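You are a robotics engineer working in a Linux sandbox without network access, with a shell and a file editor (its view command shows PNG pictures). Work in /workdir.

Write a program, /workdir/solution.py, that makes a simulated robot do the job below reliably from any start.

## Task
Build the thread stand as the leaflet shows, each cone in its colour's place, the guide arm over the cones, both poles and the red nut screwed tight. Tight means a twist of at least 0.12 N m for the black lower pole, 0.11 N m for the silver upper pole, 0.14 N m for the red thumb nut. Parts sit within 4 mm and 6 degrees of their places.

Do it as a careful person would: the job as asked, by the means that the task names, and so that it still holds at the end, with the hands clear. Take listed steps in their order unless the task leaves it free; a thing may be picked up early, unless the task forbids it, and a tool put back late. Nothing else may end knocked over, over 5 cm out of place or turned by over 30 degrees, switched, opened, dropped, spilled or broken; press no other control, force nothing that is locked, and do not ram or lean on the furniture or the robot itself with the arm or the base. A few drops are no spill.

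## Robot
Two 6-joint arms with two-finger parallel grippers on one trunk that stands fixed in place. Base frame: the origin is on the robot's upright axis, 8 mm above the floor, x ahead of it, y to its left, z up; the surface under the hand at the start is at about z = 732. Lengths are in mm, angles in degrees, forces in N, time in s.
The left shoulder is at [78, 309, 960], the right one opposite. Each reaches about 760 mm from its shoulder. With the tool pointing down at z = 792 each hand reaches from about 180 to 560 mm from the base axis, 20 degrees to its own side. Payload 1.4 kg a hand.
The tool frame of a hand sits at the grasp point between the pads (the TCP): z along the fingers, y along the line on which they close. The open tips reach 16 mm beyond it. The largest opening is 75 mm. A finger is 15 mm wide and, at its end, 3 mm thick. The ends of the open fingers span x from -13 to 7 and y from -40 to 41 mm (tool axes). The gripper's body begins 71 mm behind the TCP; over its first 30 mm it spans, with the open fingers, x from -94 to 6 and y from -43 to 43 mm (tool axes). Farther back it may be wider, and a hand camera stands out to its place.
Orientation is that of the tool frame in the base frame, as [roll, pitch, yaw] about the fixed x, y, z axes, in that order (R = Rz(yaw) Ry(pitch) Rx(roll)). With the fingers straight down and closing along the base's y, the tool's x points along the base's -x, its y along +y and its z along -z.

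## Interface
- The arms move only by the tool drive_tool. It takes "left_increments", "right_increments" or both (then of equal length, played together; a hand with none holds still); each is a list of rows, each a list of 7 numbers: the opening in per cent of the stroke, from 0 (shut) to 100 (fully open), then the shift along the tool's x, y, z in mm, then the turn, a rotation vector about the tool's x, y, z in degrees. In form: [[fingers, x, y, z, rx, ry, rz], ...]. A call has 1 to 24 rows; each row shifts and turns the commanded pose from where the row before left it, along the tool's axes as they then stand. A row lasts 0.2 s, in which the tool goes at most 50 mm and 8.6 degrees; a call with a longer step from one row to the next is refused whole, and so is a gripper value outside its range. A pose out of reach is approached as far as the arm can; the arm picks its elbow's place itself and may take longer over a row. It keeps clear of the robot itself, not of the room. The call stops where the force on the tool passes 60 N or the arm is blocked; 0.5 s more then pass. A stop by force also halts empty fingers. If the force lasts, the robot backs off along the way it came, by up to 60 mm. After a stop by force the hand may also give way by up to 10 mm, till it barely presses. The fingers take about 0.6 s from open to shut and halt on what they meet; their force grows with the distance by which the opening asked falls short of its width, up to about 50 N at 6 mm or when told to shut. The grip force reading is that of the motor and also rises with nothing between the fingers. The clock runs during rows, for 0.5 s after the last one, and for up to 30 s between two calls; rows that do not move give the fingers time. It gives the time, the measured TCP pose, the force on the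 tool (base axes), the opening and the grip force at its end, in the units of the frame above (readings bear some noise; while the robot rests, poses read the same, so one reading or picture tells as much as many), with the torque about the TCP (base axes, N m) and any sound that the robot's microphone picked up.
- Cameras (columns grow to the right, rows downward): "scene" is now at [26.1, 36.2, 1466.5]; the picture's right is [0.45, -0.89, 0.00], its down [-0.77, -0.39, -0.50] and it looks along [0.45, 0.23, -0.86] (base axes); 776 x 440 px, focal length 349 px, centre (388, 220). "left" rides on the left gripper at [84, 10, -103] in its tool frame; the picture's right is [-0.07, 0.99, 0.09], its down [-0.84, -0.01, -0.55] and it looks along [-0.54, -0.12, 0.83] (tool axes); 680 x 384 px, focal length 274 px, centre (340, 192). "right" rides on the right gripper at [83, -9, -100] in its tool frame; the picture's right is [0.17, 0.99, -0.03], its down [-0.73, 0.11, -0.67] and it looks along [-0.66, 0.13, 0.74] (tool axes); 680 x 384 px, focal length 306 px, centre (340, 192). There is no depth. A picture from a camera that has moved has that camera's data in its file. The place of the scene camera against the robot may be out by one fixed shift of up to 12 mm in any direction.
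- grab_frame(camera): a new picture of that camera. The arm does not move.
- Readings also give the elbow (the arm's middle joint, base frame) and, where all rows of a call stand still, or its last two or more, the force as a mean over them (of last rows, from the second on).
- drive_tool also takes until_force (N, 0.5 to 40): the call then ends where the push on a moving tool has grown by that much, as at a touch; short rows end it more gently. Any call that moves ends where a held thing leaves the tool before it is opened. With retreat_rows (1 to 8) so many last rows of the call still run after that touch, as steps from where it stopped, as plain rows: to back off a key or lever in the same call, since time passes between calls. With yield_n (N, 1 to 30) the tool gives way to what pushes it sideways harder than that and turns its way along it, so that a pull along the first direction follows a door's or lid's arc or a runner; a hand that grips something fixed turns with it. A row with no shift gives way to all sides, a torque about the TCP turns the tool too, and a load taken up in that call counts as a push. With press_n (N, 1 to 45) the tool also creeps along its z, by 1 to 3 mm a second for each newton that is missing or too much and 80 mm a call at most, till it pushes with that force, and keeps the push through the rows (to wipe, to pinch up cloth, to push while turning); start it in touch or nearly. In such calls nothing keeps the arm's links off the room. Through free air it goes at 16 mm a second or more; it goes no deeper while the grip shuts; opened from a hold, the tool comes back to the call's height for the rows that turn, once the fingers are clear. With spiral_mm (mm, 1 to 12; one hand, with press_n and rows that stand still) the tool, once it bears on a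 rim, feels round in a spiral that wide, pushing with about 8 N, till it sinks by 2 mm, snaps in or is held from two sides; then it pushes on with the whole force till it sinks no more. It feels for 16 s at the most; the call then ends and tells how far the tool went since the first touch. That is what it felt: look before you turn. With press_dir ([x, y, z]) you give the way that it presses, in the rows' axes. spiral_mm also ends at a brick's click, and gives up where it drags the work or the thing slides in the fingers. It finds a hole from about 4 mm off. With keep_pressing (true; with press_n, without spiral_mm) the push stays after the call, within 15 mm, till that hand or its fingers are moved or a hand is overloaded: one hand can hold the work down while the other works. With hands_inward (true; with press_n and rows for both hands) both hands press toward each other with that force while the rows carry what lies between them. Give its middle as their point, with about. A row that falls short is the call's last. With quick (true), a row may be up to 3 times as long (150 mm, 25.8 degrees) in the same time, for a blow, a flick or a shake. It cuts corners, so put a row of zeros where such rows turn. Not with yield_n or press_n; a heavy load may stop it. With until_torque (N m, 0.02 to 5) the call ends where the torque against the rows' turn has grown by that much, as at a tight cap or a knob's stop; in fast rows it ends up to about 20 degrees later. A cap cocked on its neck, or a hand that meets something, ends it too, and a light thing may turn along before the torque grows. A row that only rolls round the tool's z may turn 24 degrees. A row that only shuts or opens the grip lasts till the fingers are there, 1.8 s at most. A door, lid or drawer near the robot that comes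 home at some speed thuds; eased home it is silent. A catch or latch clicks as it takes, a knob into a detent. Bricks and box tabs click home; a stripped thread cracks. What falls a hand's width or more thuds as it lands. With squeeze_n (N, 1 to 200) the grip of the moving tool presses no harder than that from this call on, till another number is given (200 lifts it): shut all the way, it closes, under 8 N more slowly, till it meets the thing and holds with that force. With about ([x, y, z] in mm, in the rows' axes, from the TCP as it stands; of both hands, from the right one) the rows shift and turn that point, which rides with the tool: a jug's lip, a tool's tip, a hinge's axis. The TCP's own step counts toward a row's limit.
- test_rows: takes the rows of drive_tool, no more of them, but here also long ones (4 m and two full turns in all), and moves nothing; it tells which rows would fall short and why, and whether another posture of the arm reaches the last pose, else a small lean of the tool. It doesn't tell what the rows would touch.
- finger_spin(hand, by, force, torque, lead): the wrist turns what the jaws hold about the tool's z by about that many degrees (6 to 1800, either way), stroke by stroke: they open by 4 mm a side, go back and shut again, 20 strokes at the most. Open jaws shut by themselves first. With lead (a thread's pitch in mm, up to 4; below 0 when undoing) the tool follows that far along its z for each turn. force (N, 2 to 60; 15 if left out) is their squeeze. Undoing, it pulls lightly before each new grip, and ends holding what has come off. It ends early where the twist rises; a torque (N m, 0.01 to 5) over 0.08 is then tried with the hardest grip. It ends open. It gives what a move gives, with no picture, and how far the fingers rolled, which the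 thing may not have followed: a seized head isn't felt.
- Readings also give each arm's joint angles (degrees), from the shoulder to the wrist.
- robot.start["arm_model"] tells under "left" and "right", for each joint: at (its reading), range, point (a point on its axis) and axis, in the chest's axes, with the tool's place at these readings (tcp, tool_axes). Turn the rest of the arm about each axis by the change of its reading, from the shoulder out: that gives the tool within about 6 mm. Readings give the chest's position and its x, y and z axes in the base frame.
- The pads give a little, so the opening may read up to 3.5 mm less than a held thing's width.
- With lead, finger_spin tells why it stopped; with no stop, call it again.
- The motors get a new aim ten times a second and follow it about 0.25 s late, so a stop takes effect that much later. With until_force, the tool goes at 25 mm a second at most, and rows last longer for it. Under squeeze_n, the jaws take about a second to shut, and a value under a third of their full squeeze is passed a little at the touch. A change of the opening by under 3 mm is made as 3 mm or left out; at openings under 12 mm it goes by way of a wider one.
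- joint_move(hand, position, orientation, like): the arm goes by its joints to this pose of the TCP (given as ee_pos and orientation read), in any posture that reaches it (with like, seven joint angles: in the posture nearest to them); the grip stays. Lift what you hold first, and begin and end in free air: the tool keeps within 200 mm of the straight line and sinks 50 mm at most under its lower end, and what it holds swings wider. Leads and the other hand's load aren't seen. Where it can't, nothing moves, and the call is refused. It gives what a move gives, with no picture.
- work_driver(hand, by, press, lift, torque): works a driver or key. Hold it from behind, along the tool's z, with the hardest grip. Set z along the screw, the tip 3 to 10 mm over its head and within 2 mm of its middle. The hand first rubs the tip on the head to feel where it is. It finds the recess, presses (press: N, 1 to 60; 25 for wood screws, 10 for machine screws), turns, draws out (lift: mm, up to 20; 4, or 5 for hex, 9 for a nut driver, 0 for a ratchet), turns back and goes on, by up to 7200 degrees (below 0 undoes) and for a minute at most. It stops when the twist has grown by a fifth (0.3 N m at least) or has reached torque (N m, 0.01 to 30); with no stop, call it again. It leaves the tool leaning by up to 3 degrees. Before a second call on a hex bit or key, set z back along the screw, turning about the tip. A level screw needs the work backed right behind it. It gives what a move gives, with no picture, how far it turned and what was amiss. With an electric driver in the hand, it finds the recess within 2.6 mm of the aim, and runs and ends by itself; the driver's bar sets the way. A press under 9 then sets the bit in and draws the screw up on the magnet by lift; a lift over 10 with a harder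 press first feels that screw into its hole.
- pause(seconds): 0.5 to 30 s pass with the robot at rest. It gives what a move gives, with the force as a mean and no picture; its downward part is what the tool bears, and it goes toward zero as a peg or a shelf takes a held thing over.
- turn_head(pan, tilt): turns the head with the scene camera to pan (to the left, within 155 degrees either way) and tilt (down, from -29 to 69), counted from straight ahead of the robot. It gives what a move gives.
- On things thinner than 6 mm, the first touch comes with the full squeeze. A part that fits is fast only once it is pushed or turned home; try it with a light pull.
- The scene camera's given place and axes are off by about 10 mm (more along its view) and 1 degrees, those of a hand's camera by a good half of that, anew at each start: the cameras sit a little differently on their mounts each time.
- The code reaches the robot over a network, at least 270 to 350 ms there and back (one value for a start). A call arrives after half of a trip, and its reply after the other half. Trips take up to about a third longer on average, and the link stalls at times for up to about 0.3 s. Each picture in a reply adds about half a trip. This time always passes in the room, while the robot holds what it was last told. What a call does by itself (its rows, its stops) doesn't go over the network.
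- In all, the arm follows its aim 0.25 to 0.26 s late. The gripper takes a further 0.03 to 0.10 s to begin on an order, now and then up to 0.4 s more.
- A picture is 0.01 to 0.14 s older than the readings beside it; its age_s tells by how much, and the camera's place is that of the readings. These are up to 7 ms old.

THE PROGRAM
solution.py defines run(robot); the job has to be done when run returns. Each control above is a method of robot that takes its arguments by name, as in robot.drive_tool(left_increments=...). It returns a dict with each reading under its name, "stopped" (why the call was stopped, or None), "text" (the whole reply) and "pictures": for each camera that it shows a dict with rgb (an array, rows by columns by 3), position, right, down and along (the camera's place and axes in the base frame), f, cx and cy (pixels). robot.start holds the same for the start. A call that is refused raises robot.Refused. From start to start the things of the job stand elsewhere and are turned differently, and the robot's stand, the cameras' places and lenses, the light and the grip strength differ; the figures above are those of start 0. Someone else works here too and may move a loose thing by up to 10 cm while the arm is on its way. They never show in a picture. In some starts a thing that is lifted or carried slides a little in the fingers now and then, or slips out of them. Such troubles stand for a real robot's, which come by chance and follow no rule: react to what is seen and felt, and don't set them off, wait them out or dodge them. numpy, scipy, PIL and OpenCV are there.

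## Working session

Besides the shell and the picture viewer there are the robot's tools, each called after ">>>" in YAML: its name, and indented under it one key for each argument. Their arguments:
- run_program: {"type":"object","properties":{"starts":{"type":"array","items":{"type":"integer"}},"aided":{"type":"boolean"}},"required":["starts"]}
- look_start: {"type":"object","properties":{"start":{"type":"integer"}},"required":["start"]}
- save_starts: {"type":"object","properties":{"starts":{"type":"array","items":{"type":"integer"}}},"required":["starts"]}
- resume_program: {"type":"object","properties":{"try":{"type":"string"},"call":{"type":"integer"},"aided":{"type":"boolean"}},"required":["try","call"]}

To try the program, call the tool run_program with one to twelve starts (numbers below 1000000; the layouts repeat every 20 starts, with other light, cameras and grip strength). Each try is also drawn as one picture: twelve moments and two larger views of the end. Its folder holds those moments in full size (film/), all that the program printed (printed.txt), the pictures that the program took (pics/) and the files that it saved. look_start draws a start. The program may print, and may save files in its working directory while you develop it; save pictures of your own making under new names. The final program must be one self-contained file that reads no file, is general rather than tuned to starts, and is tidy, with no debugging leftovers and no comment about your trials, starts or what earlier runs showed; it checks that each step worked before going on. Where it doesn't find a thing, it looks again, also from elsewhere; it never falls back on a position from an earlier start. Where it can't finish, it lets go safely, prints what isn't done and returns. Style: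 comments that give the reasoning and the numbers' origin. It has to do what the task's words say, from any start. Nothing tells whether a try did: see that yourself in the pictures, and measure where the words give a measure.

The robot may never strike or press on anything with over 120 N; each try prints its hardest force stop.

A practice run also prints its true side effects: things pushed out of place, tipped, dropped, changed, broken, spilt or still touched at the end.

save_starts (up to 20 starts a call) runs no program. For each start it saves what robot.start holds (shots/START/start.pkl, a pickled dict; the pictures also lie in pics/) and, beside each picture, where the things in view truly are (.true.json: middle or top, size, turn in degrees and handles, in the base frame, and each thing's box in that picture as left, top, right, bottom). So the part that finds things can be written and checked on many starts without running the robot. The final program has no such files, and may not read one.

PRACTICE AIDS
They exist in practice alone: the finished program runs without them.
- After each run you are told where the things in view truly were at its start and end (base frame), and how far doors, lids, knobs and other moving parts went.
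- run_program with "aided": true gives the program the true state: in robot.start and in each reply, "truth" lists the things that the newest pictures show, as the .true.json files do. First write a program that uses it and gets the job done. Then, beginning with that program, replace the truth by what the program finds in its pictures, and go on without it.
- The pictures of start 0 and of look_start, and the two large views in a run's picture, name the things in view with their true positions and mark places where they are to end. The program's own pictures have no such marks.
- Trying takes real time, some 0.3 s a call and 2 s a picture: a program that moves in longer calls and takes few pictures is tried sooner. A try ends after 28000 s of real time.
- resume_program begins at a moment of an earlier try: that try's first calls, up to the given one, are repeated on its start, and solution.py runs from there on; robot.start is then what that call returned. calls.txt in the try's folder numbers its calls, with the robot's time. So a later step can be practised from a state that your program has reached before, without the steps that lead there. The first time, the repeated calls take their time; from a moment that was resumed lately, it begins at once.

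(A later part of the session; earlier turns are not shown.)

```bash
cd /workdir && cat src/f_motion.py; cat src/b_shapes.py
```

```text
# ----------------------------------------------------------------------------
# Moving without touching anything.
# ----------------------------------------------------------------------------
class Trouble(Exception):
    """A step didn't work; the caller looks again and retries it."""


class NoWay(Trouble):
    """An arm has no free way to a pose; nothing has moved."""


class Room:
    """All that one arm has to keep clear of, as points, frozen at this moment."""

    def __init__(self, world, hand, without=(), close_work=False, reserved=(), slid=0.0):
        """For close work the other arm is taken to be out of the way, and the fingers, which then move
        slowly and under the camera, need a third of the clearance. reserved: more bodies to avoid.
        slid: how far the arm's load may have slid down its axis unseen."""
        self.world, self.hand, self.arm, self.close_work = world, hand, world.arms[hand], close_work
        things = [t for t in world.things if t not in without and t.root().parent is not self.arm]
        # A thing that is missed may still be where it was, until it is found again.
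        missed = [body for kind, body in world.missed.items() if len(world.all(kind)) < KIT[kind] and not close_work]
        bodies = [*bodies_of(things), *missed, *reserved, *world.robot_bodies([] if close_work else [OTHER[hand]])]
        self.points = np.vstack([apply(T, shape.cloud * scale) for shape, T, scale in bodies])
        self.squares, self.floor = (self.points ** 2).sum(1), world.table_z() + world.unseen_height
        held = world.held(hand)
        self.load = [(held.shape, held.relative() @ pose(p=-Z * by), held.scale())
                     for by in {0.0, slid} if held and held not in without]

    def clearance(self, bodies, enough=60.0):
        """The least distance of some bodies from the room, or enough if it is more."""
        for shape, T, scale in bodies:
            middle = apply(T, shape.middle * scale)
            enough = min(enough, (shape.cloud @ T[2, :3]).min() * scale + T[2, 3] - self.floor)
            reach = shape.radius * scale + max(enough, 0)
            P = self.points[self.squares - self.points @ (2 * middle) < reach ** 2 - middle @ middle]
            P = apply(inv(T), P) / scale
            P = P[((P > shape.low - max(enough, 0)) & (P < shape.high + max(enough, 0))).all(1)]
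            if len(P):
                enough = min(enough, shape.distance(P).min() * scale)
        return enough

    def around(self, q, gap=None, enough=60.0):
        """The clearance of the arm and its load at these joint angles."""
        bodies = self.world.arm_bodies(self.hand, q, gap)[:-1]
        tool = bodies[2][1]
        if self.close_work:
            enough, bodies = 3 * self.clearance(bodies[:2], enough / 3), bodies[2:]
        return self.clearance(bodies + [(shape, tool @ T, scale) for shape, T, scale in self.load], enough)

    def along(self, poses, gap=None, enough=60.0):
        """The least clearance on straight lines through some tool poses; -99 if out of reach."""
        for A, B in zip(poses, poses[1:]):
            for share in np.linspace(0, 1, int(max(apart(A, B)) / 12) + 2):
                q = self.arm.solve(between(A, B, share))
                if joint_room(q) < 0:
                    return -99.0
                enough = self.around(q, gap, enough)
                if enough < 0:
                    return enough
        return enough

    def route(self, start, goal, margin):
        """Joint angles to pass on the way, found by growing a tree from both ends, or None.
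        The margin that is asked grows from what there is at the ends."""
        ends = [(self.arm.pose(q)[:3, 3], min(0.7 * c, c - 1.5)) for q in (start, goal) for c in [self.around(q)]]
        random, trees = np.random.default_rng(0), [[[start]], [[goal]]]

        def spare(q):
            at = self.arm.pose(q)[:3, 3]
            return self.around(q) - min(margin, *(least + 0.007 * margin * norm(at - end) for end, least in ends))

        def passable(a, b):
            length, done = np.abs(b - a) @ LEVERS, 0.0
            while done < length:
                more = spare(a + (b - a) * done / length)
                if more < 0:
                    return False
                done += more + 10
            return True

        def anywhere(wild):
            """Between the ends, with the shoulder leaning back, which lifts the hand and draws it in."""
            via = start + (goal - start) * np.clip(random.uniform(-0.3, 1.3), 0, 1)
            return via + wild * random.uniform(0.2, 1) * random.normal([0, -25, 0, 0, 0, 0], [20, 15, 20, 20, 15, 15])

        def onward(tree):
            """A short way on from a branch, mostly upward; that gets out of narrow places."""
            T = self.arm.pose(tree[random.integers(len(tree))][-1])
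            return self.arm.solve(shifted(turned(T, Z * random.normal(0, 15), T[:3, 3]), random.normal(Z * 45, 40)))

        path = [start, goal] if passable(start, goal) else None
        for attempt in range(400):
            if path:
                break
            via = onward(trees[attempt % 2]) if attempt > 30 and attempt % 3 else anywhere(min(1, 0.3 + attempt / 60))
            if joint_room(via) < 0 or spare(via) < 0:
                continue
            links = []
            for tree in trees:
                near = sorted(tree, key=lambda branch: np.abs(branch[-1] - via) @ LEVERS)[:3]
                link = next((branch for branch in near if passable(branch[-1], via)), None)
                if link:
                    tree.append(link + [via])
                    links.append(link)
            if len(links) == 2:
                path = links[0] + [via] + links[1][::-1]
        for i in range(len(path or ()) - 2, 0, -1):
            if passable(path[i - 1], path[i + 1]):
                del path[i]
        return path


LEVERS = np.array([700, 700, 500, 270, 200, 120]) * RAD     # mm that a degree of each joint moves the hand at most
SIGHT = unit([-0.35, 0, 0.94])      # in tool axes: where a hand's camera sees past the fingers
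PARKED = {hand: pose(tool_turn(60 * side, 20), (200, 560 * side, 1030)) for hand, side in zip(HANDS, (1, -1))}


class Rig:
    """The robot's controls, with every reply and picture passed on to the world."""

    def __init__(self, robot):
        self.robot, self.reply, self.world = robot, robot.start, World(robot.start)
        self.arms = self.world.arms
        self.opening = {hand: arm.gap for hand, arm in self.arms.items()}       # as last asked, in mm
        self.aims, self.holds = {}, {}

    def call(self, control, **arguments):
        try:
            self.reply = getattr(self.robot, control)(**arguments)
        except self.robot.Refused as refusal:
            raise Trouble("%s was refused: %s" % (control, refusal))
        for hand, arm in self.arms.items():
            arm.moved_to(read_pose(self.reply, hand))
            arm.gap = self.reply[hand + "_finger_gap"]
        return self.reply["stopped"]

    def picture(self, camera):
        return self.world.view(camera, self.robot.grab_frame(camera=camera)["pictures"][camera])

    def look(self, camera):
        view = self.picture(camera)
        view.found = keep_up(self.world, view)
        if view.found:
            find_missing(self.world, view)
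        return view

    def rows(self, hand, angles):
        """The rows that lead through a series of joint readings."""
        poses, opening = [link_frames(hand, q)[6] for q in angles], min(100.0, 100 * self.opening[hand] / STROKE)
        steps = [inv(A) @ B for A, B in zip(poses, poses[1:])]
        return np.round([[opening, *step[:3, 3], *turn_of(step[:3, :3])] for step in steps], 3).tolist()

    def play(self, hand, rows, **options):
        for first in range(0, len(rows), 24):
            if self.call("drive_tool", **{hand + "_increments": rows[first:first + 24]}, **options):
                break
        return self.reply["stopped"]

    def go(self, hand, T, slid=0.0):
        """Take the tool to a pose by a free way. A narrow one is taken at half the speed, so as not to cut corners."""
        arm = self.arms[hand]
        goal = arm.solve(T)
        if joint_room(goal) < -2:
            raise NoWay("out of the %s arm's reach" % hand)
        room = Room(self.world, hand, slid=slid)
        for pace in (1.0, 0.5):
            path = room.route(arm.q, goal, 22 * pace)
            if path:
                break
        else:
            raise NoWay("no free way for the %s arm" % hand)
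        angles = [self.aims.pop(hand, arm.q), arm.q]
        for a, b in zip(path, path[1:]):
            fine = [link_frames(hand, q)[6] for q in np.linspace(a, b, 9)]
            steps = 8 / pace * max(np.max(np.divide(apart(A, B), (40, 8))) for A, B in zip(fine, fine[1:]))
            angles += list(np.linspace(a, b, int(steps) + 2)[1:])
        if self.play(hand, self.rows(hand, angles)):
            raise Trouble("the %s arm was stopped: %s" % (hand, self.reply["stopped"]))

    def line(self, hand, *goals, step=12.0, touching=False, **options):
        """Take the tool straight through some poses, step mm in a row. Returns why it was stopped, if it was.
        The soft arm presses with about 1.3 N for each mm that its aim lies beyond what it touches, so with
        touching that aim is remembered, and the next move begins by taking it back."""
        arm = self.arms[hand]
        angles = [self.aims.get(hand, arm.solve(arm.pose()))]
        for A, B in zip((arm.pose(angles[0]), *goals), goals):
            count = int(np.max(np.divide(apart(A, B), (step, min(1.5 * step, 7.5))))) + 1
            angles += [arm.solve(between(A, B, share)) for share in np.linspace(0, 1, count + 1)[1:]]
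        if min(map(joint_room, angles[1:])) < min(-3, joint_room(arm.q) - 1):
            raise Trouble("out of the %s arm's reach" % hand)
        if self.aims.pop(hand, None) is not None or touching:
            arm.strain()
        if not self.play(hand, self.rows(hand, angles), **options) and touching:
            self.aims[hand] = angles[-1]
        return self.reply["stopped"]

    def relax(self, hand):
        """Stop pressing, or the hand would spring forward as it lets go."""
        if hand in self.aims:
            self.line(hand, self.arms[hand].pose())

    def settle(self, hand, T, within=0.7, height=1.2):
        """Friction leaves the tool about a millimetre off its command, and a joint that breaks
        free overshoots, so add a part of what is missing until it is close, sideways and in height."""
        for _ in range(8):
            now = self.arms[hand].pose()
            if norm((T[:3, 3] - now[:3, 3]) / (within, within, height)) < 1 and apart(now, T)[1] < 1:
                break
            if self.line(hand, between(now, T, 0.7)):
                raise Trouble("the %s hand is blocked" % hand)

    def fingers(self, hand, opening, **options):
        self.opening[hand] = opening
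        self.play(hand, [[min(100.0, 100 * opening / STROKE), 0, 0, 0, 0, 0, 0]], **options)
        return self.arms[hand].gap

    def park(self, hand):
        if apart(self.arms[hand].pose(), PARKED[hand])[0] > 60:
            self.go(hand, PARKED[hand])

    def viewpoint(self, hand, point, yaw, pitch, distance):
        """The tool pose from which the hand's camera has a point well in its picture."""
        R = tool_turn(yaw, pitch)
        return pose(R, point - R @ (self.world.cameras[hand].relative()[:3, 3] + distance * SIGHT))


class Shape:
    """Solids, and the edges by which a camera knows them: the sides of round solids,
    circles (r, z, x, y) and straight lines. Faint edges help a fit but prove nothing."""

    def __init__(self, solids, sides=(), circles=(), lines=(), faint=(), step=5.0):
        self.solids, self.lines = solids, [(np.array(line, float), True) for line in lines]
        self.sides = [(s, True) for s in sides] + [(s, False) for s in faint if isinstance(s, Round)]
        self.circles = [(c, True) for c in circles] + [(c, False) for c in faint if not isinstance(c, Round)]
        self.clouds = [s.cloud(step) for s in solids]
        self.cloud = np.vstack(self.clouds)
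        self.low, self.high = self.cloud.min(0), self.cloud.max(0)
        self.middle = (self.low + self.high) / 2
        self.radius = norm(self.cloud - self.middle, axis=1).max()

    def distance(self, P):
        return np.min([s.distance(P) for s in self.solids], axis=0)

    def hides(self, P, eye, grow):
        hidden = np.zeros(len(P), bool)
        near = norm(np.cross(unit(P - eye), self.middle - eye), axis=1) < self.radius + grow + 1
        if near.any():
            hidden[near] = np.any([s.hides(P[near], eye, grow) for s in self.solids], axis=0)
        return hidden

    def edges(self, eye, pixel):
        """Points on the edges as seen from eye, their tangents, and which must show.
        pixel is the size of one in mm; circles of only a few are left out."""
        lines, found, step = list(self.lines), [], max(3.5 * pixel, self.radius / 22)
        for s, sure in self.sides:
            e = eye - s.at
            graze = (s.r0 + s.slope * (e[2] - s.z0)) / max(np.hypot(e[0], e[1]), 1e-6)
            if abs(graze) < 0.95:
                for a in np.arctan2(e[1], e[0]) + np.array([-1, 1]) * np.arccos(graze):
                    out = np.array([np.cos(a), np.sin(a), 0])
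                    lines.append((s.at + [out * s.r0 + Z * s.z0, out * s.r1 + Z * s.z1], sure))
        for (a, b), sure in lines:
            n = int(norm(b - a) / step) + 1
            found.append((a + np.outer((np.arange(n) + 0.5) / n, b - a), np.tile(unit(b - a), (n, 1)), [sure] * n))
        for (r, z, *at), sure in self.circles:
            P = ring(r, z, int(max(np.clip(3 * r / pixel, 10, 20), 2 * np.pi * r / step)) * (r > min(2 * pixel, 6)))
            found.append((P + [*(at or (0, 0)), 0], np.cross(Z, P) / r, np.full(len(P), sure)))
        return [np.concatenate(column) for column in zip(*found)]


def rim(outline, heights, trim=4.0):
    """The straight edges of an outline at some heights, without their rounded corners."""
    lines = []
    for a, b in zip(np.array(outline, float), np.roll(outline, -1, axis=0)):
        lines += [((*(a + trim * unit(b - a)), z), (*(b - trim * unit(b - a)), z)) for z in heights]
    return lines


def lathe(profile, sides, circles, faint=(), faint_sides=()):
    solids = [Round(*piece) for piece in profile]
    return Shape(solids, [solids[i] for i in sides], circles, (), [*faint, *(solids[i] for i in faint_sides)], 4.0)


# ----------------------------------------------------------------------------
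# The kit, measured by fitting these outlines to close pictures. A kit's size
# differs by some percent as a whole; that factor is estimated with the poses.
# Each part's origin is in the middle of its underside, z up.
# ----------------------------------------------------------------------------
FOOT_TOP, BOSS_TOP, STUD_TOP = 18.7, 28.4, 40.0
FOOT_HOLES = [(k * 84.2, -27.5) for k in (-1, 0, 1)]     # left to right, as the leaflet shows them
FOOT_STUD = (0.0, 45.9)
RACK_TOP, RACK_BLOCK_TOP = 20.9, 45.4
RACK_SPINDLES = [(x, -2.3, 7.5) for x in (-71.7, -23.9, 23.9)]
GUIDE_TOP, GUIDE_HUB_TOP = 4.4, 18.5
GUIDE_HOLES = [(k * 84.2, -36.8) for k in (-1, 0, 1)]
GUIDE_HUB = (0.0, 36.8)
LOWER_SHOULDER, LOWER_TOP = 119.0, 130.0
UPPER_SHOULDER, UPPER_TOP = 99.3, 128.0
SPINDLE_LENGTH, EYELET_STEM = 104.5, 4.3
SPINDLE_REST, CENTRE_REST, CONE_REST = 3.4, 36.0, 22.8      # heights over the foot's underside, once built
# How far a screwed part goes down over its stud, and how much of that takes turning.
THREADS = {"lower pole": (11.6, 4.0), "upper pole": (9.4, 3.4), "nut": (9.6, 7.9)}
LEAFLET_UP = np.array([0, np.sin(30 * RAD), np.cos(30 * RAD)])   # it leans back by 30 degrees


def foot_shape():
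    outline = [(-129.2, -68.9), (129.2, -68.9), (129.2, 10.6), (28.7, 67.9), (-28.7, 67.9), (-129.2, 10.6)]
    boss = Round(13.0, FOOT_TOP, 10.4, BOSS_TOP, *FOOT_STUD)
    stud = Round(3.3, BOSS_TOP, 3.3, STUD_TOP, *FOOT_STUD)
    return Shape([slab(outline, 0, FOOT_TOP), boss, stud], [stud], [(3.6, FOOT_TOP, *at) for at in FOOT_HOLES],
                 rim(outline, (0.3, FOOT_TOP)),
                 [(13.0, FOOT_TOP, *FOOT_STUD), (10.4, BOSS_TOP, *FOOT_STUD), (2.9, STUD_TOP, *FOOT_STUD)], step=7.0)


def rack_shape():
    board = [(-100.4, -98.0), (100.4, -98.0), (100.4, 98.0), (-100.4, 98.0)]
    block = [(-88.9, -15.7), (41.2, -15.7), (41.2, 11.2), (-88.9, 11.2)]
    return Shape([slab(board, 0, RACK_TOP), slab(block, RACK_TOP, RACK_BLOCK_TOP)], (),
                 [(4.3, RACK_TOP, x, -69.2) for x, _, _ in RACK_SPINDLES],
                 rim(board, (0, RACK_TOP)) + rim(block, (RACK_TOP, RACK_BLOCK_TOP))[:2], step=8.0)


def guide_shape():
    hub = Round(10.3, 0, 10.3, GUIDE_HUB_TOP, *GUIDE_HUB)
    outline = [(-7.5, 30), (-7.5, -26.2), (-97.6, -26.2), (-97.6, -47.4), (97.6, -47.4), (97.6, -26.2),
               (7.5, -26.2), (7.5, 30)]
    return Shape([box(-97.6, 97.6, -47.4, -26.2, 0, GUIDE_TOP), box(-7.5, 7.5, -28, 30, 0, GUIDE_TOP), hub], [hub],
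                 [(4.3, GUIDE_TOP, *at) for at in GUIDE_HOLES]
                 + [(r, z, *GUIDE_HUB) for r, z in ((10.3, GUIDE_HUB_TOP), (3.8, GUIDE_HUB_TOP), (10.3, 0.2))],
                 rim(outline, (0, GUIDE_TOP))[:-2], step=4.0)


def on_leaflet(points):
    """Points given across and up the sheet, in the leaflet's frame."""
    points = np.array(points, float)
    return points[:, :1] * X + points[:, 1:] * LEAFLET_UP


def leaflet_shape():
    sheet = on_leaflet([(-223.5, 6), (223.5, 6), (223.5, 324.5), (-223.5, 324.5)])
    plan = on_leaflet([(114, 29.5), (206.5, 29.5), (206.5, 58.5), (170, 79.5), (150, 79.5), (114, 58.5)])
    lines = [line for corners in (sheet, plan) for line in zip(corners, np.roll(corners, -1, axis=0))]
    return Shape([Hull([*sheet, (-223.5, 165, 0), (223.5, 165, 0)])], lines=lines, step=14.0)


CONE = lathe([(25.5, 0, 25.0, 9.6), (27.5, 9.6, 21.5, 93.2), (21.5, 93.2, 13.8, 98.0), (13.8, 98.0, 13.0, 104.8)],
             [1], [(27.5, 9.6), (21.5, 93.2), (10.4, 104.8)], [(13.8, 98.0), (13.0, 104.8)])
SHAPES = {
    "foot": foot_shape(), "rack": rack_shape(), "guide arm": guide_shape(), "leaflet": leaflet_shape(),
    "teal cone": CONE, "orange cone": CONE, "cream cone": CONE,
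    "dish": lathe([(37.0, 0, 37.0, 3.5), (10.1, 3.5, 10.1, 16.5)], [], [(37.0, 0), (37.0, 3.5)],
                  [(10.1, 16.5), (4.0, 16.5)]),
    "centre": lathe([(20.2, 0, 15.1, 28.4)], [], [(15.1, 28.4), (3.8, 28.4)], [(20.2, 0)], [0]),
    "eyelet": lathe([(3.8, 0, 3.8, 4.3), (6.9, 4.3, 6.9, 13.0)], [1], [(6.9, 4.3), (6.9, 13.0)],
                    [(3.8, 0), (2.5, 13.6), (2.5, -0.1)], [0]),
    "nut": lathe([(8.0, 0, 8.0, 5.1), (14.5, 5.1, 14.5, 15.6)], [1], [(14.5, 5.1), (14.5, 15.6), (3.6, 15.6)],
                 [(8.0, 0)], [0]),
    "spindle": lathe([(3.7, 0, 3.7, SPINDLE_LENGTH)], [0], [], [(3.7, 0.6), (3.7, SPINDLE_LENGTH - 0.6)]),
    "lower pole": lathe([(8.25, 0, 8.25, LOWER_SHOULDER), (3.65, LOWER_SHOULDER, 3.65, LOWER_TOP)], [0, 1],
                        [(8.25, 0), (8.25, LOWER_SHOULDER)], [(3.65, LOWER_TOP - 0.6)]),
    "upper pole": lathe([(7.5, 0, 7.5, UPPER_SHOULDER), (3.65, UPPER_SHOULDER, 3.65, UPPER_TOP)], [0, 1],
                        [], [(7.5, 0), (7.5, UPPER_SHOULDER), (3.65, UPPER_TOP - 0.6)]),
}
CONES = ("teal cone", "orange cone", "cream cone")
STEEL = ("spindle", "upper pole")
RODS = (*STEEL, "lower pole")


def finger_shape(side):
    """A finger in tool axes, its pad at y = 0: a triangular plate, straight on the camera's
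    side. Its outline was triangulated from pictures at different openings."""
    cuts = [(15.0, -5.3, 0, 2.8), (-12.2, -29.5, 1, 7.7), (-44.8, -62.0, 4, 21.5), (-57.0, -94.0, 5, 23.0)]
    solids = [Hull([(x, side * y, z) for z, back, *faces in pair for x in (back, 5.4) for y in faces])
              for pair in zip(cuts, cuts[1:])]
    line = np.array([(5.3, 21.5, -44.8), (5.3, 7.7, -12.2), (5.4, 2.75, 15.1), (5.1, 0.2, 14.7), (-5.3, 0.15, 14.8),
                     (-17.8, 0.2, 1.0), (-36.2, 1.4, -19.2)]) * [1, side, 1]
    return Shape(solids, lines=list(zip(line, line[1:])), step=9.0)


# The rest of the robot, from the task's figures and from pictures of it; a little generous.
FINGERS = {side: finger_shape(side) for side in (-1, 1)}
PALM = Shape([box(-95, 8, -50, 50, -82, -55), Round(31, -190, 31, -82, -44, 0)], step=14.0)
HOUSING = Shape([Hull([(x, y, z) for x, z in ((88.5, -105), (102.5, -121.5), (82, -138.5), (68, -122))
                       for y in (-25, 25)]), box(-15, 75, -13, 13, -130, -117)], step=10.0)     # the camera on its rod
WRIST = Shape([box(-105, -30, -33, 33, 20, 106), box(-45, 38, -42, 42, -38, 45)], step=22.0)
FOREARM = Shape([box(-98, 35, -45, 45, -40, 70), box(-95, -25, -36, 36, 70, 245)], step=25.0)
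UPPER_ARM = Shape([Round(52, -40, 48, 264)], step=28.0)
TRUNK = Shape([box(-80, 160, -450, 450, 865, 895), Round(40, 895, 40, 1400, -45, 0),
               Round(55, 895, 55, 1010, 60, 300), Round(55, 895, 55, 1010, 60, -300)], step=18.0)
TIP_CORNERS = [(-5.3, 0, 15), (5.4, 0, 15)]
STROKE = 75.0
```

```bash
cd /workdir && for d in runs/0[2-4]*_start*; do n=$(grep -c "left the tool\|slipped out" $d/printed.txt); c=$(wc -l < $d/calls.txt); if grep -q "import full" $d/solution.py; then continue; fi; echo "$(basename $d) drops=$n calls=$c $(tail -1 $d/printed.txt | cut -c1-70)"; done | awk '{print}' | grep -v "drops=0.*is built" ; cat full.py
```

```text
038_start502 drops=1 calls=1337 The thread stand is built. Tightened to: lower pole 0.31 N m, nut 0.34
038_start506 drops=1 calls=1218 The thread stand is built. Tightened to: lower pole 0.29 N m, nut 0.45
039_start527 drops=2 calls=1401 The thread stand is built. Tightened to: lower pole 0.43 N m, nut 0.35
039_start535 drops=4 calls=1223 Stopped: the upper pole isn't between the fingers. Not done: the upper
039_start536 drops=2 calls=1415 The thread stand is built. Tightened to: nut 0.47 N m, lower pole 0.47
039_start540 drops=1 calls=1257 The thread stand is built. Tightened to: lower pole 0.28 N m, nut 0.33
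045_start579 drops=1 calls=1570 Stopped: no hand can bring the eyelet to its seat. Not done: the eyele
047_start581 drops=1 calls=787 Stopped: no hand can bring the cream cone to its seat. Not done: the c
"""practice wrapper round core.build: log, overlays, checkpoints"""
import sys; sys.path.insert(0,'/workdir')
from dv import *
from rec import Rec
import core,traceback,builtins
S={}
def debug(*a):
    print(S['rig'].robot.n,*a,file=S['f'],flush=True)
def trace(rig,h,tag,thing,seat):
    r=rig.reply;extra=[l for l in r['text'].split('\n') if not l.startswith(('left','right','chest','head','t:')) and l.strip()]
    debug('  ',tag,turn(-Z*yaw_of(rig.arms[h].pose()))@(thing.point(thing.axis)-seat.entry()),'m %.2f'%(thing.match or 0),'F',r[h+'_force'],r[h+'_finger_gap'])
core.trace=trace;core.debug=debug;core.print=lambda *a:debug('!!',*a)
_ku=core.keep_up
def ku(w,v):
    before=list(w.things);f=_ku(w,v)
    if S:
        cv2.imwrite(f"d/o{S['rig'].robot.n:04d}.jpg",overlay(w,v),[1,88])
        gone=[(t.kind,t.pose()[:2,3].round().tolist()) for t in before if t not in w.things]
        if gone or not f: debug('forgot',gone,'found',len(f))
    return f
core.keep_up=ku
_rf=core.refit
def rf(w,v,t):
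    A=t.pose();m=t.support;ok=_rf(w,v,t)
    if ok and S and (t.parent is not w.table or apart(A,t.pose())[0]>4): debug('refit',t.kind,'%.1f mm %.1f deg'%apart(A,t.pose()),'%.2f>%.2f'%(m,t.support))
    return ok
core.refit=rf
_call=Rig.call
def call(self,c,**k):
    s=_call(self,c,**k);extra=[l for l in self.reply['text'].split('\n') if not l.startswith(('left','right','chest','head','t:')) and l.strip()]
    if extra: debug('  >',' | '.join(extra)[:160])
    return s
Rig.call=call
def ck(name):
    rig=S['rig'];robot=rig.robot;rig.robot=None;pickle.dump((robot.n,rig,S['res']),open(f'd/ck_{robot.n}.pkl','wb'));rig.robot=robot
    debug('== done',name,'t=%.0f'%rig.reply['t'],'real %.0f cpu %.0f'%(time.time()-S['t0'],time.process_time()))
class Enough(Exception): pass
def memo(f):
    def g(rig,*a,**k):
        i=S['i'];S['i']+=1
        if i<len(S['res']): return S['res'][i]
        if i>=S['upto']: raise Enough
        r=f(rig,*a,**k);S['res'].append(r)
        if i==0: debug(r,[(k,len(rig.world.all(k))) for k in KIT if len(rig.world.all(k))!=KIT[k]],'foot',rig.world.one('foot').pose()[:3,3],'size',rig.world.belief.x[rig.world.size])
        ck('%d %s'%(i,' '.join(getattr(x,'__name__',None) or getattr(x,'kind','') for x in a[:2])));return r
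    return g
core.persist=memo(core.persist)
def start(robot,path=None,upto=99):
    if path:
        n,rig,res=pickle.load(open(path,'rb'));rig.robot=Rec(robot,n)
        for t in rig.world.things: t.shape=SHAPES[t.kind]
    else: rig=Rig(Rec(robot));res=[]
    S.update(rig=rig,res=res,i=0,f=open('d/out.txt','w'),t0=time.time(),upto=upto);return rig
def go(robot,path=None,upto=99):
    rig=start(robot,path,upto)
    try:
        for _ in build(rig): pass
        debug('BUILT');print('built')
    except Enough: pass
    except Exception as e: debug('FAILED',traceback.format_exc()[-900:]);print('failed',S['i'],repr(e)[:150])
    try: clear_hands(rig,True);overlook(rig)
    except Exception as e: debug('END',repr(e))
    ck('end')
# forced slips, for practice: DROPS = step numbers in which the first carry loses its part
DROPS=set();RND=[None]
_play=Rig.play;_take=core.take;_go=Rig.go
def take(rig,thing,carry):
    _take(rig,thing,carry)
    if S['i']-1 in DROPS: DROPS.discard(S['i']-1);S['armed']=carry.hold.hand
def go_(self,hand,T,*a):
    S['going']=True
    try: return _go(self,hand,T,*a)
    finally: S['going']=False
def play(self,hand,rows,**o):
    if S.get('armed')==hand and S.get('going') and self.world.held(hand):
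        S['armed']=None
        RND[0]=np.random.default_rng(self.robot.n+int(self.reply['t']*10))
        k=max(1,int(len(rows)*RND[0].uniform(0.15,0.9)));_play(self,hand,rows[:k]+[[min(100,self.arms[hand].gap/0.75+35)]+r[1:] for r in rows[k:k+1]+[[0]*7]*2]);_play(self,hand,[[0]*7])
        t=self.world.held(hand);debug('DROP',t.kind,t.pose()[:3,3]-Z*self.world.table_z());return 'dropped'
    return _play(self,hand,rows,**o)
core.take=take;Rig.play=play;Rig.go=go_
HOVER=set()
def trace2(rig,h,tag,thing,seat):
    trace(rig,h,tag,thing,seat)
    if tag=='hover' and S['i']-1 in HOVER:
        HOVER.discard(S['i']-1);o=min(100,rig.arms[h].gap/0.75+20)
        _play(rig,h,[[o]+[0]*6]*3);_play(rig,h,[[0]*7]);debug('!! DROP at hover',thing.kind,rig.arms[h].gap)
core.trace=trace2
def drops(robot,steps,upto=99,path=None,hover=()):
    HOVER.update(hover);DROPS.update(steps);go(robot,path,upto)
# forced slides (as a wrong belief) and eyelets let go beside their seat
SLIDE=set();BESIDE=set();_take2=core.take;_leave=core.leave
def take2(rig,thing,carry):
    _take2(rig,thing,carry)
    if S['i']-1 in SLIDE:
        SLIDE.discard(S['i']-1);s=np.random.default_rng(rig.robot.n).uniform(5,27);thing.local=thing.local@pose(p=Z*s);debug('!! SLIDE %.0f'%s)
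def leave2(rig,hand,seat,cameras):
    if S['i']-1 in BESIDE:
        BESIDE.discard(S['i']-1);r=np.random.default_rng(rig.robot.n);T=rig.arms[hand].pose();d=seat.on.pose()[:3,0]*r.uniform(2.5,6)*r.choice([-1,1])
        rig.line(hand,shifted(T,Z*9),shifted(T,Z*9+d),shifted(T,Z*5+d),step=3);debug('!! BESIDE %.1f'%norm(d))
    _leave(rig,hand,seat,cameras)
core.take=take2;core.leave=leave2
def faults(robot,slide=(),beside=(),drop=(),upto=99,path=None):
    SLIDE.update(slide);BESIDE.update(beside);DROPS.update(drop);go(robot,path,upto)
# short runs without spindles..cones; the second stage of the eyelet check is always logged
def margins(world,shots,thing,seat):
    def merit(T):
        belief,scale=world.belief,thing.scale();before=(belief.x,belief.P);belief.x,belief.P=before[0].copy(),np.zeros_like(before[1])
        t=world.add('eyelet',world.table,inv(world.table.pose())@T,freedom('eyelet',T,2.2,False));m=0
        for view,bl in shots:
            t.loosen(lying(0.3,height=0));world.fit(view,[t],bl+[(t.shape,inv(t.pose()),scale,t)]);m+=(t.support+coverage(world,view,t))/len(shots)
        world.forget(t);belief.x,belief.P=before;return m
    return merit(seat.pose(thing,seat.free))-max(merit(pose(turn(Z*y)@turn(X*90),seat.entry()+Z*5.6)@pose(p=-Z*8.6)) for y in range(0,360,20))
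def short(robot):
    _fr=core.fit_row;_ht=core.has_toppled
    core.fit_row=lambda rig,seats:_fr(rig,seats) if seats and seats[0].kind=='eyelet' else []
    def ht(rig,thing,seat,views):
        a=margins(rig.world,[shot_of(rig.world,v,thing) for v in views],thing,seat);shots=close_shots(rig,thing)
        debug('!! MARGINS %.2f %.2f'%(a,margins(rig.world,shots,thing,seat)),len(shots))
        r=rig.robot;rig.robot=None;pickle.dump((rig,thing,seat,views,shots),open(f'd/sh_{r.n}.pkl','wb'));rig.robot=r
        return _ht(rig,thing,seat,views)
    core.has_toppled=ht
    faults(robot,(),(13,14,15))
# poles only, with forced drops; rack: the first spindle drags the rack
def poles(robot,drop=(6,),rack=False,path=None):
    _fr=core.fit_row;_g=core.grasp;todo=[rack]
    core.fit_row=lambda rig,seats:_fr(rig,seats[:2]) if rack and seats and seats[0].kind=='spindle' else []
    def g(rig,hand,thing):
        _g(rig,hand,thing)
        if thing.kind=='spindle' and todo[0]:
            todo[0]=False;r=np.random.default_rng(rig.robot.n);d=-rig.world.one('rack').pose()[:3,0]*r.uniform(22,34)
            rig.line(hand,shifted(rig.arms[hand].pose(),d),step=5);debug('!! RACK',d)
    core.grasp=g
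    faults(robot,drop=drop,upto=9 if rack else 7,path=path)
# rods only; in the steps SINK the rod is held higher than believed, as after a slip during the lift
def rods(robot,sink=(),upto=10,path=None):
    _fr=core.fit_row;_t=core.take;_ch=core.check_hold;sink=set(sink)
    core.fit_row=lambda rig,seats:_fr(rig,seats) if seats and seats[0].kind=='spindle' else []
    def t(rig,thing,carry):
        if S['i']-1 in sink and tilt_of(thing.pose())<5:
            sink.discard(S['i']-1);top=thing.shape.solids[0].z1*thing.scale()-carry.hold.height*thing.scale()
            s=top-np.random.default_rng(rig.robot.n).uniform(2,14)
            def ch(rig,hand):
                core.check_hold=_ch;a=rig.arms[hand];rig.fingers(hand,a.gap+7);rig.line(hand,shifted(a.pose(),Z*s),step=7);rig.fingers(hand,0)
                carry.source.lift-=s;debug('!! SINK %.0f'%s)
            core.check_hold=ch
        try: _t(rig,thing,carry)
        finally: core.check_hold=_ch
    core.take=t
    faults(robot,upto=upto,path=path)
```

```bash
cd /workdir && cat src/g_look.py; ls *.py | tr '\n' ' '
```

```text
# ----------------------------------------------------------------------------
# Looking around.
# ----------------------------------------------------------------------------
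def watch(rig, hand, point, cost, reserved=()):
    """Bring a hand's camera to where it sees a point. cost(yaw, pitch, distance) ranks the
    viewpoints. Returns whether one could be reached."""
    world, arm = rig.world, rig.arms[hand]
    room, blockers = Room(world, hand, reserved=reserved), world.blockers([OTHER[hand]])
    options = itertools.product(heading(point - arm.root) + np.arange(-90, 91, 15), range(-30, 61, 15),
                                (170, 210, 260, 320, 390, 470))
    routes = 0
    for option in sorted(options, key=lambda option: cost(*option)):
        T = rig.viewpoint(hand, point, *option)
        q, eye = arm.solve(T), (T @ world.cameras[hand].relative())[:3, 3]
        if joint_room(q) > 4 and q[2] > 42 and world.visible(point[None], eye, blockers)[0] and room.around(q) > 28:
            try:
                rig.go(hand, T)
                return True
            except NoWay:
                routes += 1
                if routes == 3:
                    break
    return False


def near(yaw, pitch, distance):
    """A cost for watch: how far a viewpoint is from this one."""
    return lambda y, p, d: abs(wrap(y - yaw)) + abs(p - pitch) + abs(d - distance) / 4


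def face(rig, hand, thing, side, distance=230):
    """Bring a camera close to a thing, so many degrees aside of the arm's direction."""
    P = thing.point(thing.shape.cloud)
    top = level(P.mean(0)) + Z * (P[:, 2].max() + 3)
    top += 8 * unit(level(ROOTS[hand] - top))       # in front of a spindle that it may sit on
    yaw = heading(top - ROOTS[hand]) + side
    if thing.kind in RODS:      # the picture may begin only 35 mm before that point, and both ends should show
        back = turn(Z * yaw) @ -X
        top += back * max(0, ((P - top) @ back).max() - 30)
    return watch(rig, hand, top, near(yaw, 15, distance))


def look_at(rig, hand, thing, side, distance=230):
    """Whether a thing shows in a close picture."""
    return face(rig, hand, thing, side, distance) and thing in rig.look(hand).found


def confirm(rig, hand, thing):
    """Look at a thing from other sides until it shows."""
    return any(thing in rig.world.things and look_at(rig, hand, thing, side) for side in (35, -35, 0))


def overlook(rig, pan=15):
    """A picture from the head, with all that it shows taken in. The arms and their shadows get out of the way first."""
    with suppress(Trouble):
        for hand in HANDS:
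            rig.park(hand)
    if norm(np.subtract(rig.reply["head pan, tilt"], (pan, 57))) > 2:
        rig.call("turn_head", pan=pan, tilt=57)
    view = rig.picture("scene")
    if rig.world.unseen_height:
        find_table(rig.world, view)
    view.found = keep_up(rig.world, view)
    find_missing(rig.world, view)
    if pan == 15:
        note_changes(rig.world, view)
    return view


def close_shots(rig, thing):
    """Close pictures of a thing from three sides."""
    world, hand, shots = rig.world, nearest_hand(thing.pose()[:3, 3]), []
    rig.park(OTHER[hand])
    for side in (35, -35, 0):
        if face(rig, hand, thing, side, 210):
            view = rig.picture(hand)
            world.track(view)
            shots.append(shot_of(world, view, thing))
    return shots


def examine(rig, thing):
    """From afar, a fallen part can't be told from a standing one, nor always from clutter.
    Keep the pose that suits close pictures best, if any does."""
    world, shots = rig.world, close_shots(rig, thing)
    support, T, leaning = likeliest_pose(world, shots, thing.kind, shots and possible_poses(world, shots, thing))
    debug("examined", thing.kind, "%.2f" % support, thing.point(thing.shape.middle), support and (apply(T, thing.shape.middle), round(tilt_of(T))), leaning)
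    # Steel mirrors the table, which dims its edges, and most where it lies flat.
    if not support or support < (0.38 if is_fallen_rod(thing.kind, T) else 0.48 if thing.kind in STEEL else 0.6):
        world.dismiss(thing)
    else:
        if "pole" in thing.kind and on_its_side(T):
            T = find_stud(world, shots, thing, T)
        thing.put(world.table, inv(world.table.pose()) @ T, 0.25 * freedom(thing.kind, T, 5, leaning))
        thing.steady = thing.examined = True


def search_views(rig, kind):
    """Pictures of the whole table: from the head, then from the hands, first where the thing was missed."""
    world = rig.world
    for pan in (15, 15, 40, -15, 15):
        yield overlook(rig, pan)
    places = [world.missed[kind][1][:2, 3]] if kind in world.missed else []
    for place in places + [(x, y) for y in (550, 300, 50, -50, -250) for x in (350, 580)]:
        point = np.array([*place, world.table_z() + 110])
        hand = nearest_hand(point)
        rig.park(OTHER[hand])
        if watch(rig, hand, point, near(heading(point - ROOTS[hand]), -15, 260)):
            yield rig.look(hand)


def look_for(rig, kind):
    """Search until all things of a kind are known for sure, standing or fallen, or all the table has been seen."""
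    world, views, count = rig.world, search_views(rig, kind), KIT[kind]

    def doubtful():
        return [t for t in loose_parts(world) if t.kind == kind and not t.examined
                and (not t.steady or kind == "eyelet" or kind in world.missed)]

    while True:
        for thing in doubtful():
            examine(rig, thing)
        if len(world.all(kind)) >= count:
            return
        view = next(views, None)
        if view is None:
            world.phantoms.clear()      # one of them may have been real
            return
        if view.found and len(world.all(kind)) < count:
            find_fallen(world, view, kind)


def calibrate(rig, hand):
    """Show the arm's camera the known things from varied postures; that tells the arm's errors."""
    world, root = rig.world, ROOTS[hand]
    foot = world.one("foot").pose()[:3, 3]
    own = [t.pose()[:3, 3] for t in world.things if t.kind in (CONES if hand == "left" else ("rack", "guide arm"))]
    own = np.mean(own or [foot], axis=0)
    matched = 0
    for share, yaw, pitch, distance in ((0.5, 0, -15, 280), (0.5, 30, 0, 280), (1, 0, 0, 210), (1, -30, -15, 210),
                                        (0, -45, 0, 210), (0, 0, 15, 210), (0, 45, 0, 210)):
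        point = foot + share * (own - foot)
        if watch(rig, hand, point + Z * 110, near(heading(point - root) + yaw, pitch, distance)):
            view = rig.picture(hand)
            if rig.opening[hand] > 30 and world.fit_fingers(view, hand):
                rig.fingers(hand, 25)
                view = rig.picture(hand)
                world.fit_fingers(view, hand)
            matched += len(keep_up(world, view)) > 1
            if matched > 2:
                find_missing(world, view)
    rig.fingers(hand, STROKE)
    rig.park(hand)
    if matched < 4:
        raise Trouble("the %s camera's pictures don't agree with the head's" % hand)


def survey(rig):
    """Find the kit, learn the arms' errors and read the leaflet. Returns the cones from left to right."""
    world = rig.world
    if not world.table_patches:
        view = world.view("scene", rig.robot.start["pictures"]["scene"])
        find_table(world, view)
        if find_one(world, view, "foot"):
            find_leaflet(world, view)       # it stands tall enough to be in an arm's way
    for hand in HANDS:
        rig.opening[hand] = STROKE
        rig.park(hand)
    for pan in (10, 35, -12):
        overlook(rig, pan)
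    if not world.one("foot") or not world.one("leaflet"):
        raise Trouble("the foot or the leaflet doesn't show")
    for hand in HANDS:
        calibrate(rig, hand)
    world.unseen_height = 0.0
    orders = [read_colour_order(world, overlook(rig))]
    for hand, side in itertools.product(HANDS, (0, 30, -30)):
        if orders[-1] and orders.count(orders[-1]) > 1:
            break
        point = world.one("leaflet").point(on_leaflet([(0, 100)])[0] - 5 * Y)
        if watch(rig, hand, point, near(heading(point - ROOTS[hand]) + side, 30, 320)):
            view = rig.look(hand)
            if world.fit(view, [world.one("leaflet")], world.blockers()):
                orders.append(read_colour_order(world, view))
    else:
        raise Trouble("the cones' colours can't be read from the leaflet")
    for kind in KIT:
        look_for(rig, kind)
    return orders[-1]
ba.py ba2.py bz.py chk.py ckl.py core.py dl.py dr.py drop.py dv.py eng.py err.py err2.py ex.py fall.py ff.py fs.py full.py fy.py gy.py hd.py inhand.py jumps.py kfit.py ld.py lf.py lg.py lib0.py lint.py mock.py mont.py nutlog.py p.py p2.py p3.py rec.py rod.py rp.py rr.py rx.py sm.py snapt.py solution.py st.py stirx.py stiry.py sub.py sv.py svall.py t1.py t2.py t3.py t4.py t5.py tb.py tr.py tt.py yaws.py 
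```

```bash
cd /workdir && for f in rp.py mock.py drop.py dr.py rec.py dv.py fall.py; do echo "--- $f"; cut -c1-200 $f | head -32; done; ls -d runs/04*; ls runs/046_start*/ | head -12
```

```text
--- rp.py
from lg import *
def replay(rig,d,lo=0,hi=1e9):
    "yields (n,name,kw,reply,view or None) with the arms updated"
    for n,name,kw,r in readlog(d):
        if name=='start' or n<=lo: continue
        if n>hi: return
        v=None
        if name=='grab_frame':
            c=kw['camera'];p=dict(r['pictures'][c]);p['rgb']=cv2.imread(f'/workdir/runs/{d}/'+p['rgb'])[...,::-1];v=rig.world.view(c,p)
        else:
            rig.reply=r
            for h,a in rig.arms.items(): a.moved_to(read_pose(r,h));a.gap=r[h+'_finger_gap']
        yield n,name,kw,r,v
--- mock.py
"""re-run the program that made a run on its logged replies (same code => same calls)"""
import pickle,cv2
class Done(BaseException): pass
class Mock:
    class Refused(Exception): pass
    def __init__(s,d):
        s.d=d;f=open(f'/workdir/runs/{d}/d/log.pkl','rb');s.L=[]
        while True:
            try: s.L.append(pickle.load(f))
            except EOFError: break
        s.i=0;s.n=s.L[0][0];s.start=s.load(s.L[0][3])
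    def load(s,r):
        r=dict(r);r['pictures']={c:dict(p,rgb=cv2.imread(f'/workdir/runs/{s.d}/'+p['rgb'])[...,::-1]) for c,p in r['pictures'].items()};return r
    def __getattr__(s,name):
        def f(**kw):
            s.i+=1
            if s.i>=len(s.L): raise Done('end')
            s.n,nm,k,r=s.L[s.i]
            if nm!=name or k.get('camera')!=kw.get('camera'): raise Done(('diverged',s.n,nm,name))
            return s.load(r)
        return f
--- drop.py
"""practice: drop parts on purpose, to gather pictures of fallen ones"""
import sys; sys.path.insert(0,'/workdir')
from dv import *
import full,core
from full import debug,ck
def truths(rig,kind):
    r=rig.robot.grab_frame(camera='scene');return [t for t in r.get('truth',[]) if NAME.get(t['name'])==kind]
def closeups(rig,t):
    p=np.array(t['centre']);h=nearest_hand(p);rig.park(OTHER[h]);ck('close %s %s tilt %s yaw %s'%(NAME[t['name']],t['centre'],t['tilt'],t['yaw']))
    for side,pitch in ((35,15),(-35,15),(0,-15)):
        if watch(rig,h,p+Z*15,near(heading(p-ROOTS[h])+side,pitch,210)): rig.picture(h)
def dropit(rig,kind,rnd):
    w=rig.world;things=[t for t in w.all(kind) if tilt_of(t.pose())<5];thing=things[rnd.integers(len(things))]
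    src=Stop(w,thing,thing.pose(),GRIPS[kind].lift)
    if not src.ways: return
    hold=min(src.ways,key=src.ways.get);h=hold.hand;a=thing.pose()[:3,3]
    take(rig,thing,Carry(0,hold,src,None))
    for i in range(5):
        s=rnd.uniform(0.1,0.8);T=shifted(rig.arms[h].pose(),s*level(w.one('foot').pose()[:3,3]-a)+Z*rnd.uniform(20,150)-X*rnd.uniform(0,60))
        try: rig.go(h,T);break
        except NoWay: pass
    debug('DROP',kind,thing.pose()[:3,3]-Z*w.table_z());rig.fingers(h,STROKE)
    thing.put(w.table,pose(p=level(thing.pose()[:3,3])),np.zeros(6));w.miss(thing);clear_hands(rig);return True
def go(robot):
    rig=full.start(robot,None,3);w=rig.world
    try:
        for _ in core.build(rig): pass
    except full.Enough: pass
    except Exception as e: debug('FAILED',full.traceback.format_exc()[-900:]);return
    rnd=np.random.default_rng(int(w.table_z()*1000));clear_hands(rig)
    for t in truths(rig,'eyelet'):
        if t['tilt']>10: closeups(rig,t)
--- dr.py
"""pole headings against the foot: at the last tightening step, after letting go, at the end of each later step"""
import sys,re;sys.path[:0]=['/workdir']
from lg import *
for d in sorted(sum([glob.glob(f'runs/{a}*') for a in sys.argv[1:]],[])):
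    L=readlog(d[5:]);txt=open(d+'/d/out.txt').read()
    marks={int(m[1]):m[2] for m in re.finditer(r'(\d+) == done (\w+)',txt)};fin={int(m[1]) for m in re.finditer(r'(\d+)  final',txt)}
    K={};out=[];base=None;prev=None
    n19=[n for n,m in marks.items() if m=='19'][0];f19=max(n for n in fin if n<n19)
    for n,name,kw,r in L:
        for t in r.get('truth',[]): K[NAME.get(t['name'])]=t
        if n>=f19 and (n in marks or n in fin):
            cur=np.array([K['upper pole']['yaw']-K['lower pole']['yaw'],K['lower pole']['yaw']-K['foot']['yaw']])
            if base is None: base=cur
            v='%d,%d'%tuple(wrap(cur-base))
            if v!=prev or n in fin: out.append(marks.get(n,'F')+':'+v)
            prev=v
    print(d[5:],' '.join(out))
--- rec.py
"""practice harness: records calls, saves pictures/overlays, checkpoints"""
import os,pickle,time,cv2,numpy as np
class Rec:
    def __init__(s,robot,n0=0,verbose=False):
        s.robot=robot;s.start=robot.start;s.Refused=robot.Refused;s.n=n0;s.verbose=verbose;os.makedirs('d',exist_ok=True);s.log=open('d/log.pkl','wb');s.dump('start',{},robot.start)
    def dump(s,name,kw,r):
        r=dict(r);P={}
        for c,p in r.get('pictures',{}).items():
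            P[c]=dict(p);P[c]['rgb']=f'd/{s.n:04d}_{c}.png';cv2.imwrite(P[c]['rgb'],p['rgb'][...,::-1])
        r['pictures']=P;pickle.dump((s.n,name,kw,r),s.log);s.log.flush()
    def __getattr__(s,name):
        def f(**kw):
            r=getattr(s.robot,name)(**kw);s.n+=1;s.dump(name,kw,r);return r
        return f
def save(rig,name):
    robot=rig.robot;rig.robot=None;pickle.dump((robot.n,rig),open(f'd/ck_{name}.pkl','wb'));rig.robot=robot;print('checkpoint',name,robot.n)
def load(robot,path):
    n,rig=pickle.load(open(path,'rb'));rig.robot=Rec(robot,n);return rig
def say(rig,h,tag=''):
    r=rig.reply;extra=[l for l in r['text'].split('\n') if not l.startswith(('left','right','chest','head','t:')) and l.strip()]
    print(rig.robot.n,tag,'p',rig.arms[h].pose()[:3,3]-[0,0,rig.world.table_z()],'F',r[h+'_force'],r[h+'_ft_torque'],'gap',r[h+'_finger_gap'],r[h+'_finger_force'],r['stopped'] or '',' | '.join(extra)[
def show(rig,v,tag=''):
    import dv;cv2.imwrite(f'd/o{rig.robot.n:04d}{tag}.png',dv.overlay(rig.world,v))
--- dv.py
import os; os.environ['OMP_NUM_THREADS']='1'; os.environ['OPENBLAS_NUM_THREADS']='1'
from core import *
import pickle,glob,time,sys
np.set_printoptions(precision=2,suppress=True,linewidth=170)
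NAME={'steel spindle':'spindle','black cone dish':'dish','white cone centre':'centre','teal thread cone':'teal cone','orange thread cone':'orange cone','cream thread cone':'cream cone','green guide ar
def overlay(w,v,sc=2):
    im=cv2.resize(v.rgb[...,::-1].astype(np.uint8),None,fx=sc,fy=sc,interpolation=cv2.INTER_CUBIC);B=w.blockers()
    for t in w.things:
        o=w.outline(v,t,B)
        if o:
            for u in v.project(t.point(o.points)): cv2.circle(im,tuple(np.round(((u+.5)*sc-.5)*8).astype(int).tolist()),6,(0,255,255) if (t.match or 0)>=.55 else (0,0,255),-1,cv2.LINE_AA,3)
    return im
def compare(w,T):
    E=[];miss=[]
    for t in T:
        c=[x.point(x.shape.middle)-t['centre'] for x in w.all(NAME[t['name']])]
        e=min(c,key=norm) if c else None
        if e is None or norm(e)>45: miss.append(NAME[t['name']])
        else: E.append(e)
    return np.array(E),miss
--- fall.py
"""the close pictures of dropped things"""
from rp import *
from ckl import *
import re
def cases(kinds=None,run='018'):
    for f in sorted(glob.glob(f'/workdir/runs/{run}*/d/out.txt')):
        d=f.split('/')[3]
        for l in open(f):
            m=re.match(r'(\d+) == done close (.*) \[(.*)\] tilt (\d+) yaw (\S+)',l)
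            if m and (kinds is None or m[2].split()[-1] in kinds): yield d,int(m[1]),m[2],np.array(m[3].split(','),float),int(m[4]),float(m[5])
def load(d,n):
    _,rig,_=pickle.load(open(f'/workdir/runs/{d}/d/ck_{n}.pkl','rb'))
    for t in rig.world.things: t.shape=SHAPES[t.kind]
    return rig
def views(rig,d,n):
    for m,name,kw,r,v in replay(rig,d,n,n+6):
        if v is not None: yield v
if __name__=='__main__':
    rows=[]
    for d,n,kind,p,tilt,yaw in cases(sys.argv[1].split(',')):
        if tilt==0 and len(rows)>=6 or tilt==0 and sys.argv[1]!='eyelet': continue
        rig=load(d,n);w=rig.world;row=[];R=int(sys.argv[2])
        for v in views(rig,d,n):
            w.track(v);uv=v.project(p[None])[0]
            if kind=='eyelet':
                k,_,st,mid=cv2.connectedComponentsWithStats(colour_mask(w,v,kind).astype(np.uint8));mid=mid[1:][st[1:,4]>30]
                if len(mid): uv=mid[norm(mid-uv,axis=1).argmin()]
            im=cv2.resize(cv2.getRectSubPix(v.rgb[...,::-1].astype(np.uint8),(R,R),tuple(uv.tolist())),(180,180),interpolation=cv2.INTER_CUBIC)
            cv2.putText(im,f'{d[-3:]} {n} {tilt}',(2,12),0,.4,(0,255,255));row.append(im)
        rows.append(np.hstack(row+[row[0]*0]*(3-len(row))))
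    rows+=[rows[0]*0]*(len(rows)%2);cv2.imwrite('/tmp/m.jpg',np.vstack([np.hstack(rows[i:i+2]) for i in range(0,len(rows),2)]))
runs/042_start535
runs/042_start541
runs/042_start545
runs/042_start555
runs/043_start555
runs/044_start555
runs/045_start567
runs/045_start569
runs/045_start573
runs/045_start574
runs/045_start575
runs/045_start576
runs/045_start577
runs/045_start578
runs/045_start579
runs/045_start580
runs/046_start555
runs/046_start561
runs/046_start564
runs/046_start579
runs/047_start581
runs/047_start582
runs/047_start583
runs/047_start584
runs/047_start585
runs/047_start586
runs/047_start588
runs/047_start590
runs/047_start591
runs/047_start592
runs/046_start555/:
calls.txt
d
film
film.png
pics
printed.txt
solution.py

runs/046_start561/:
calls.txt
d
```

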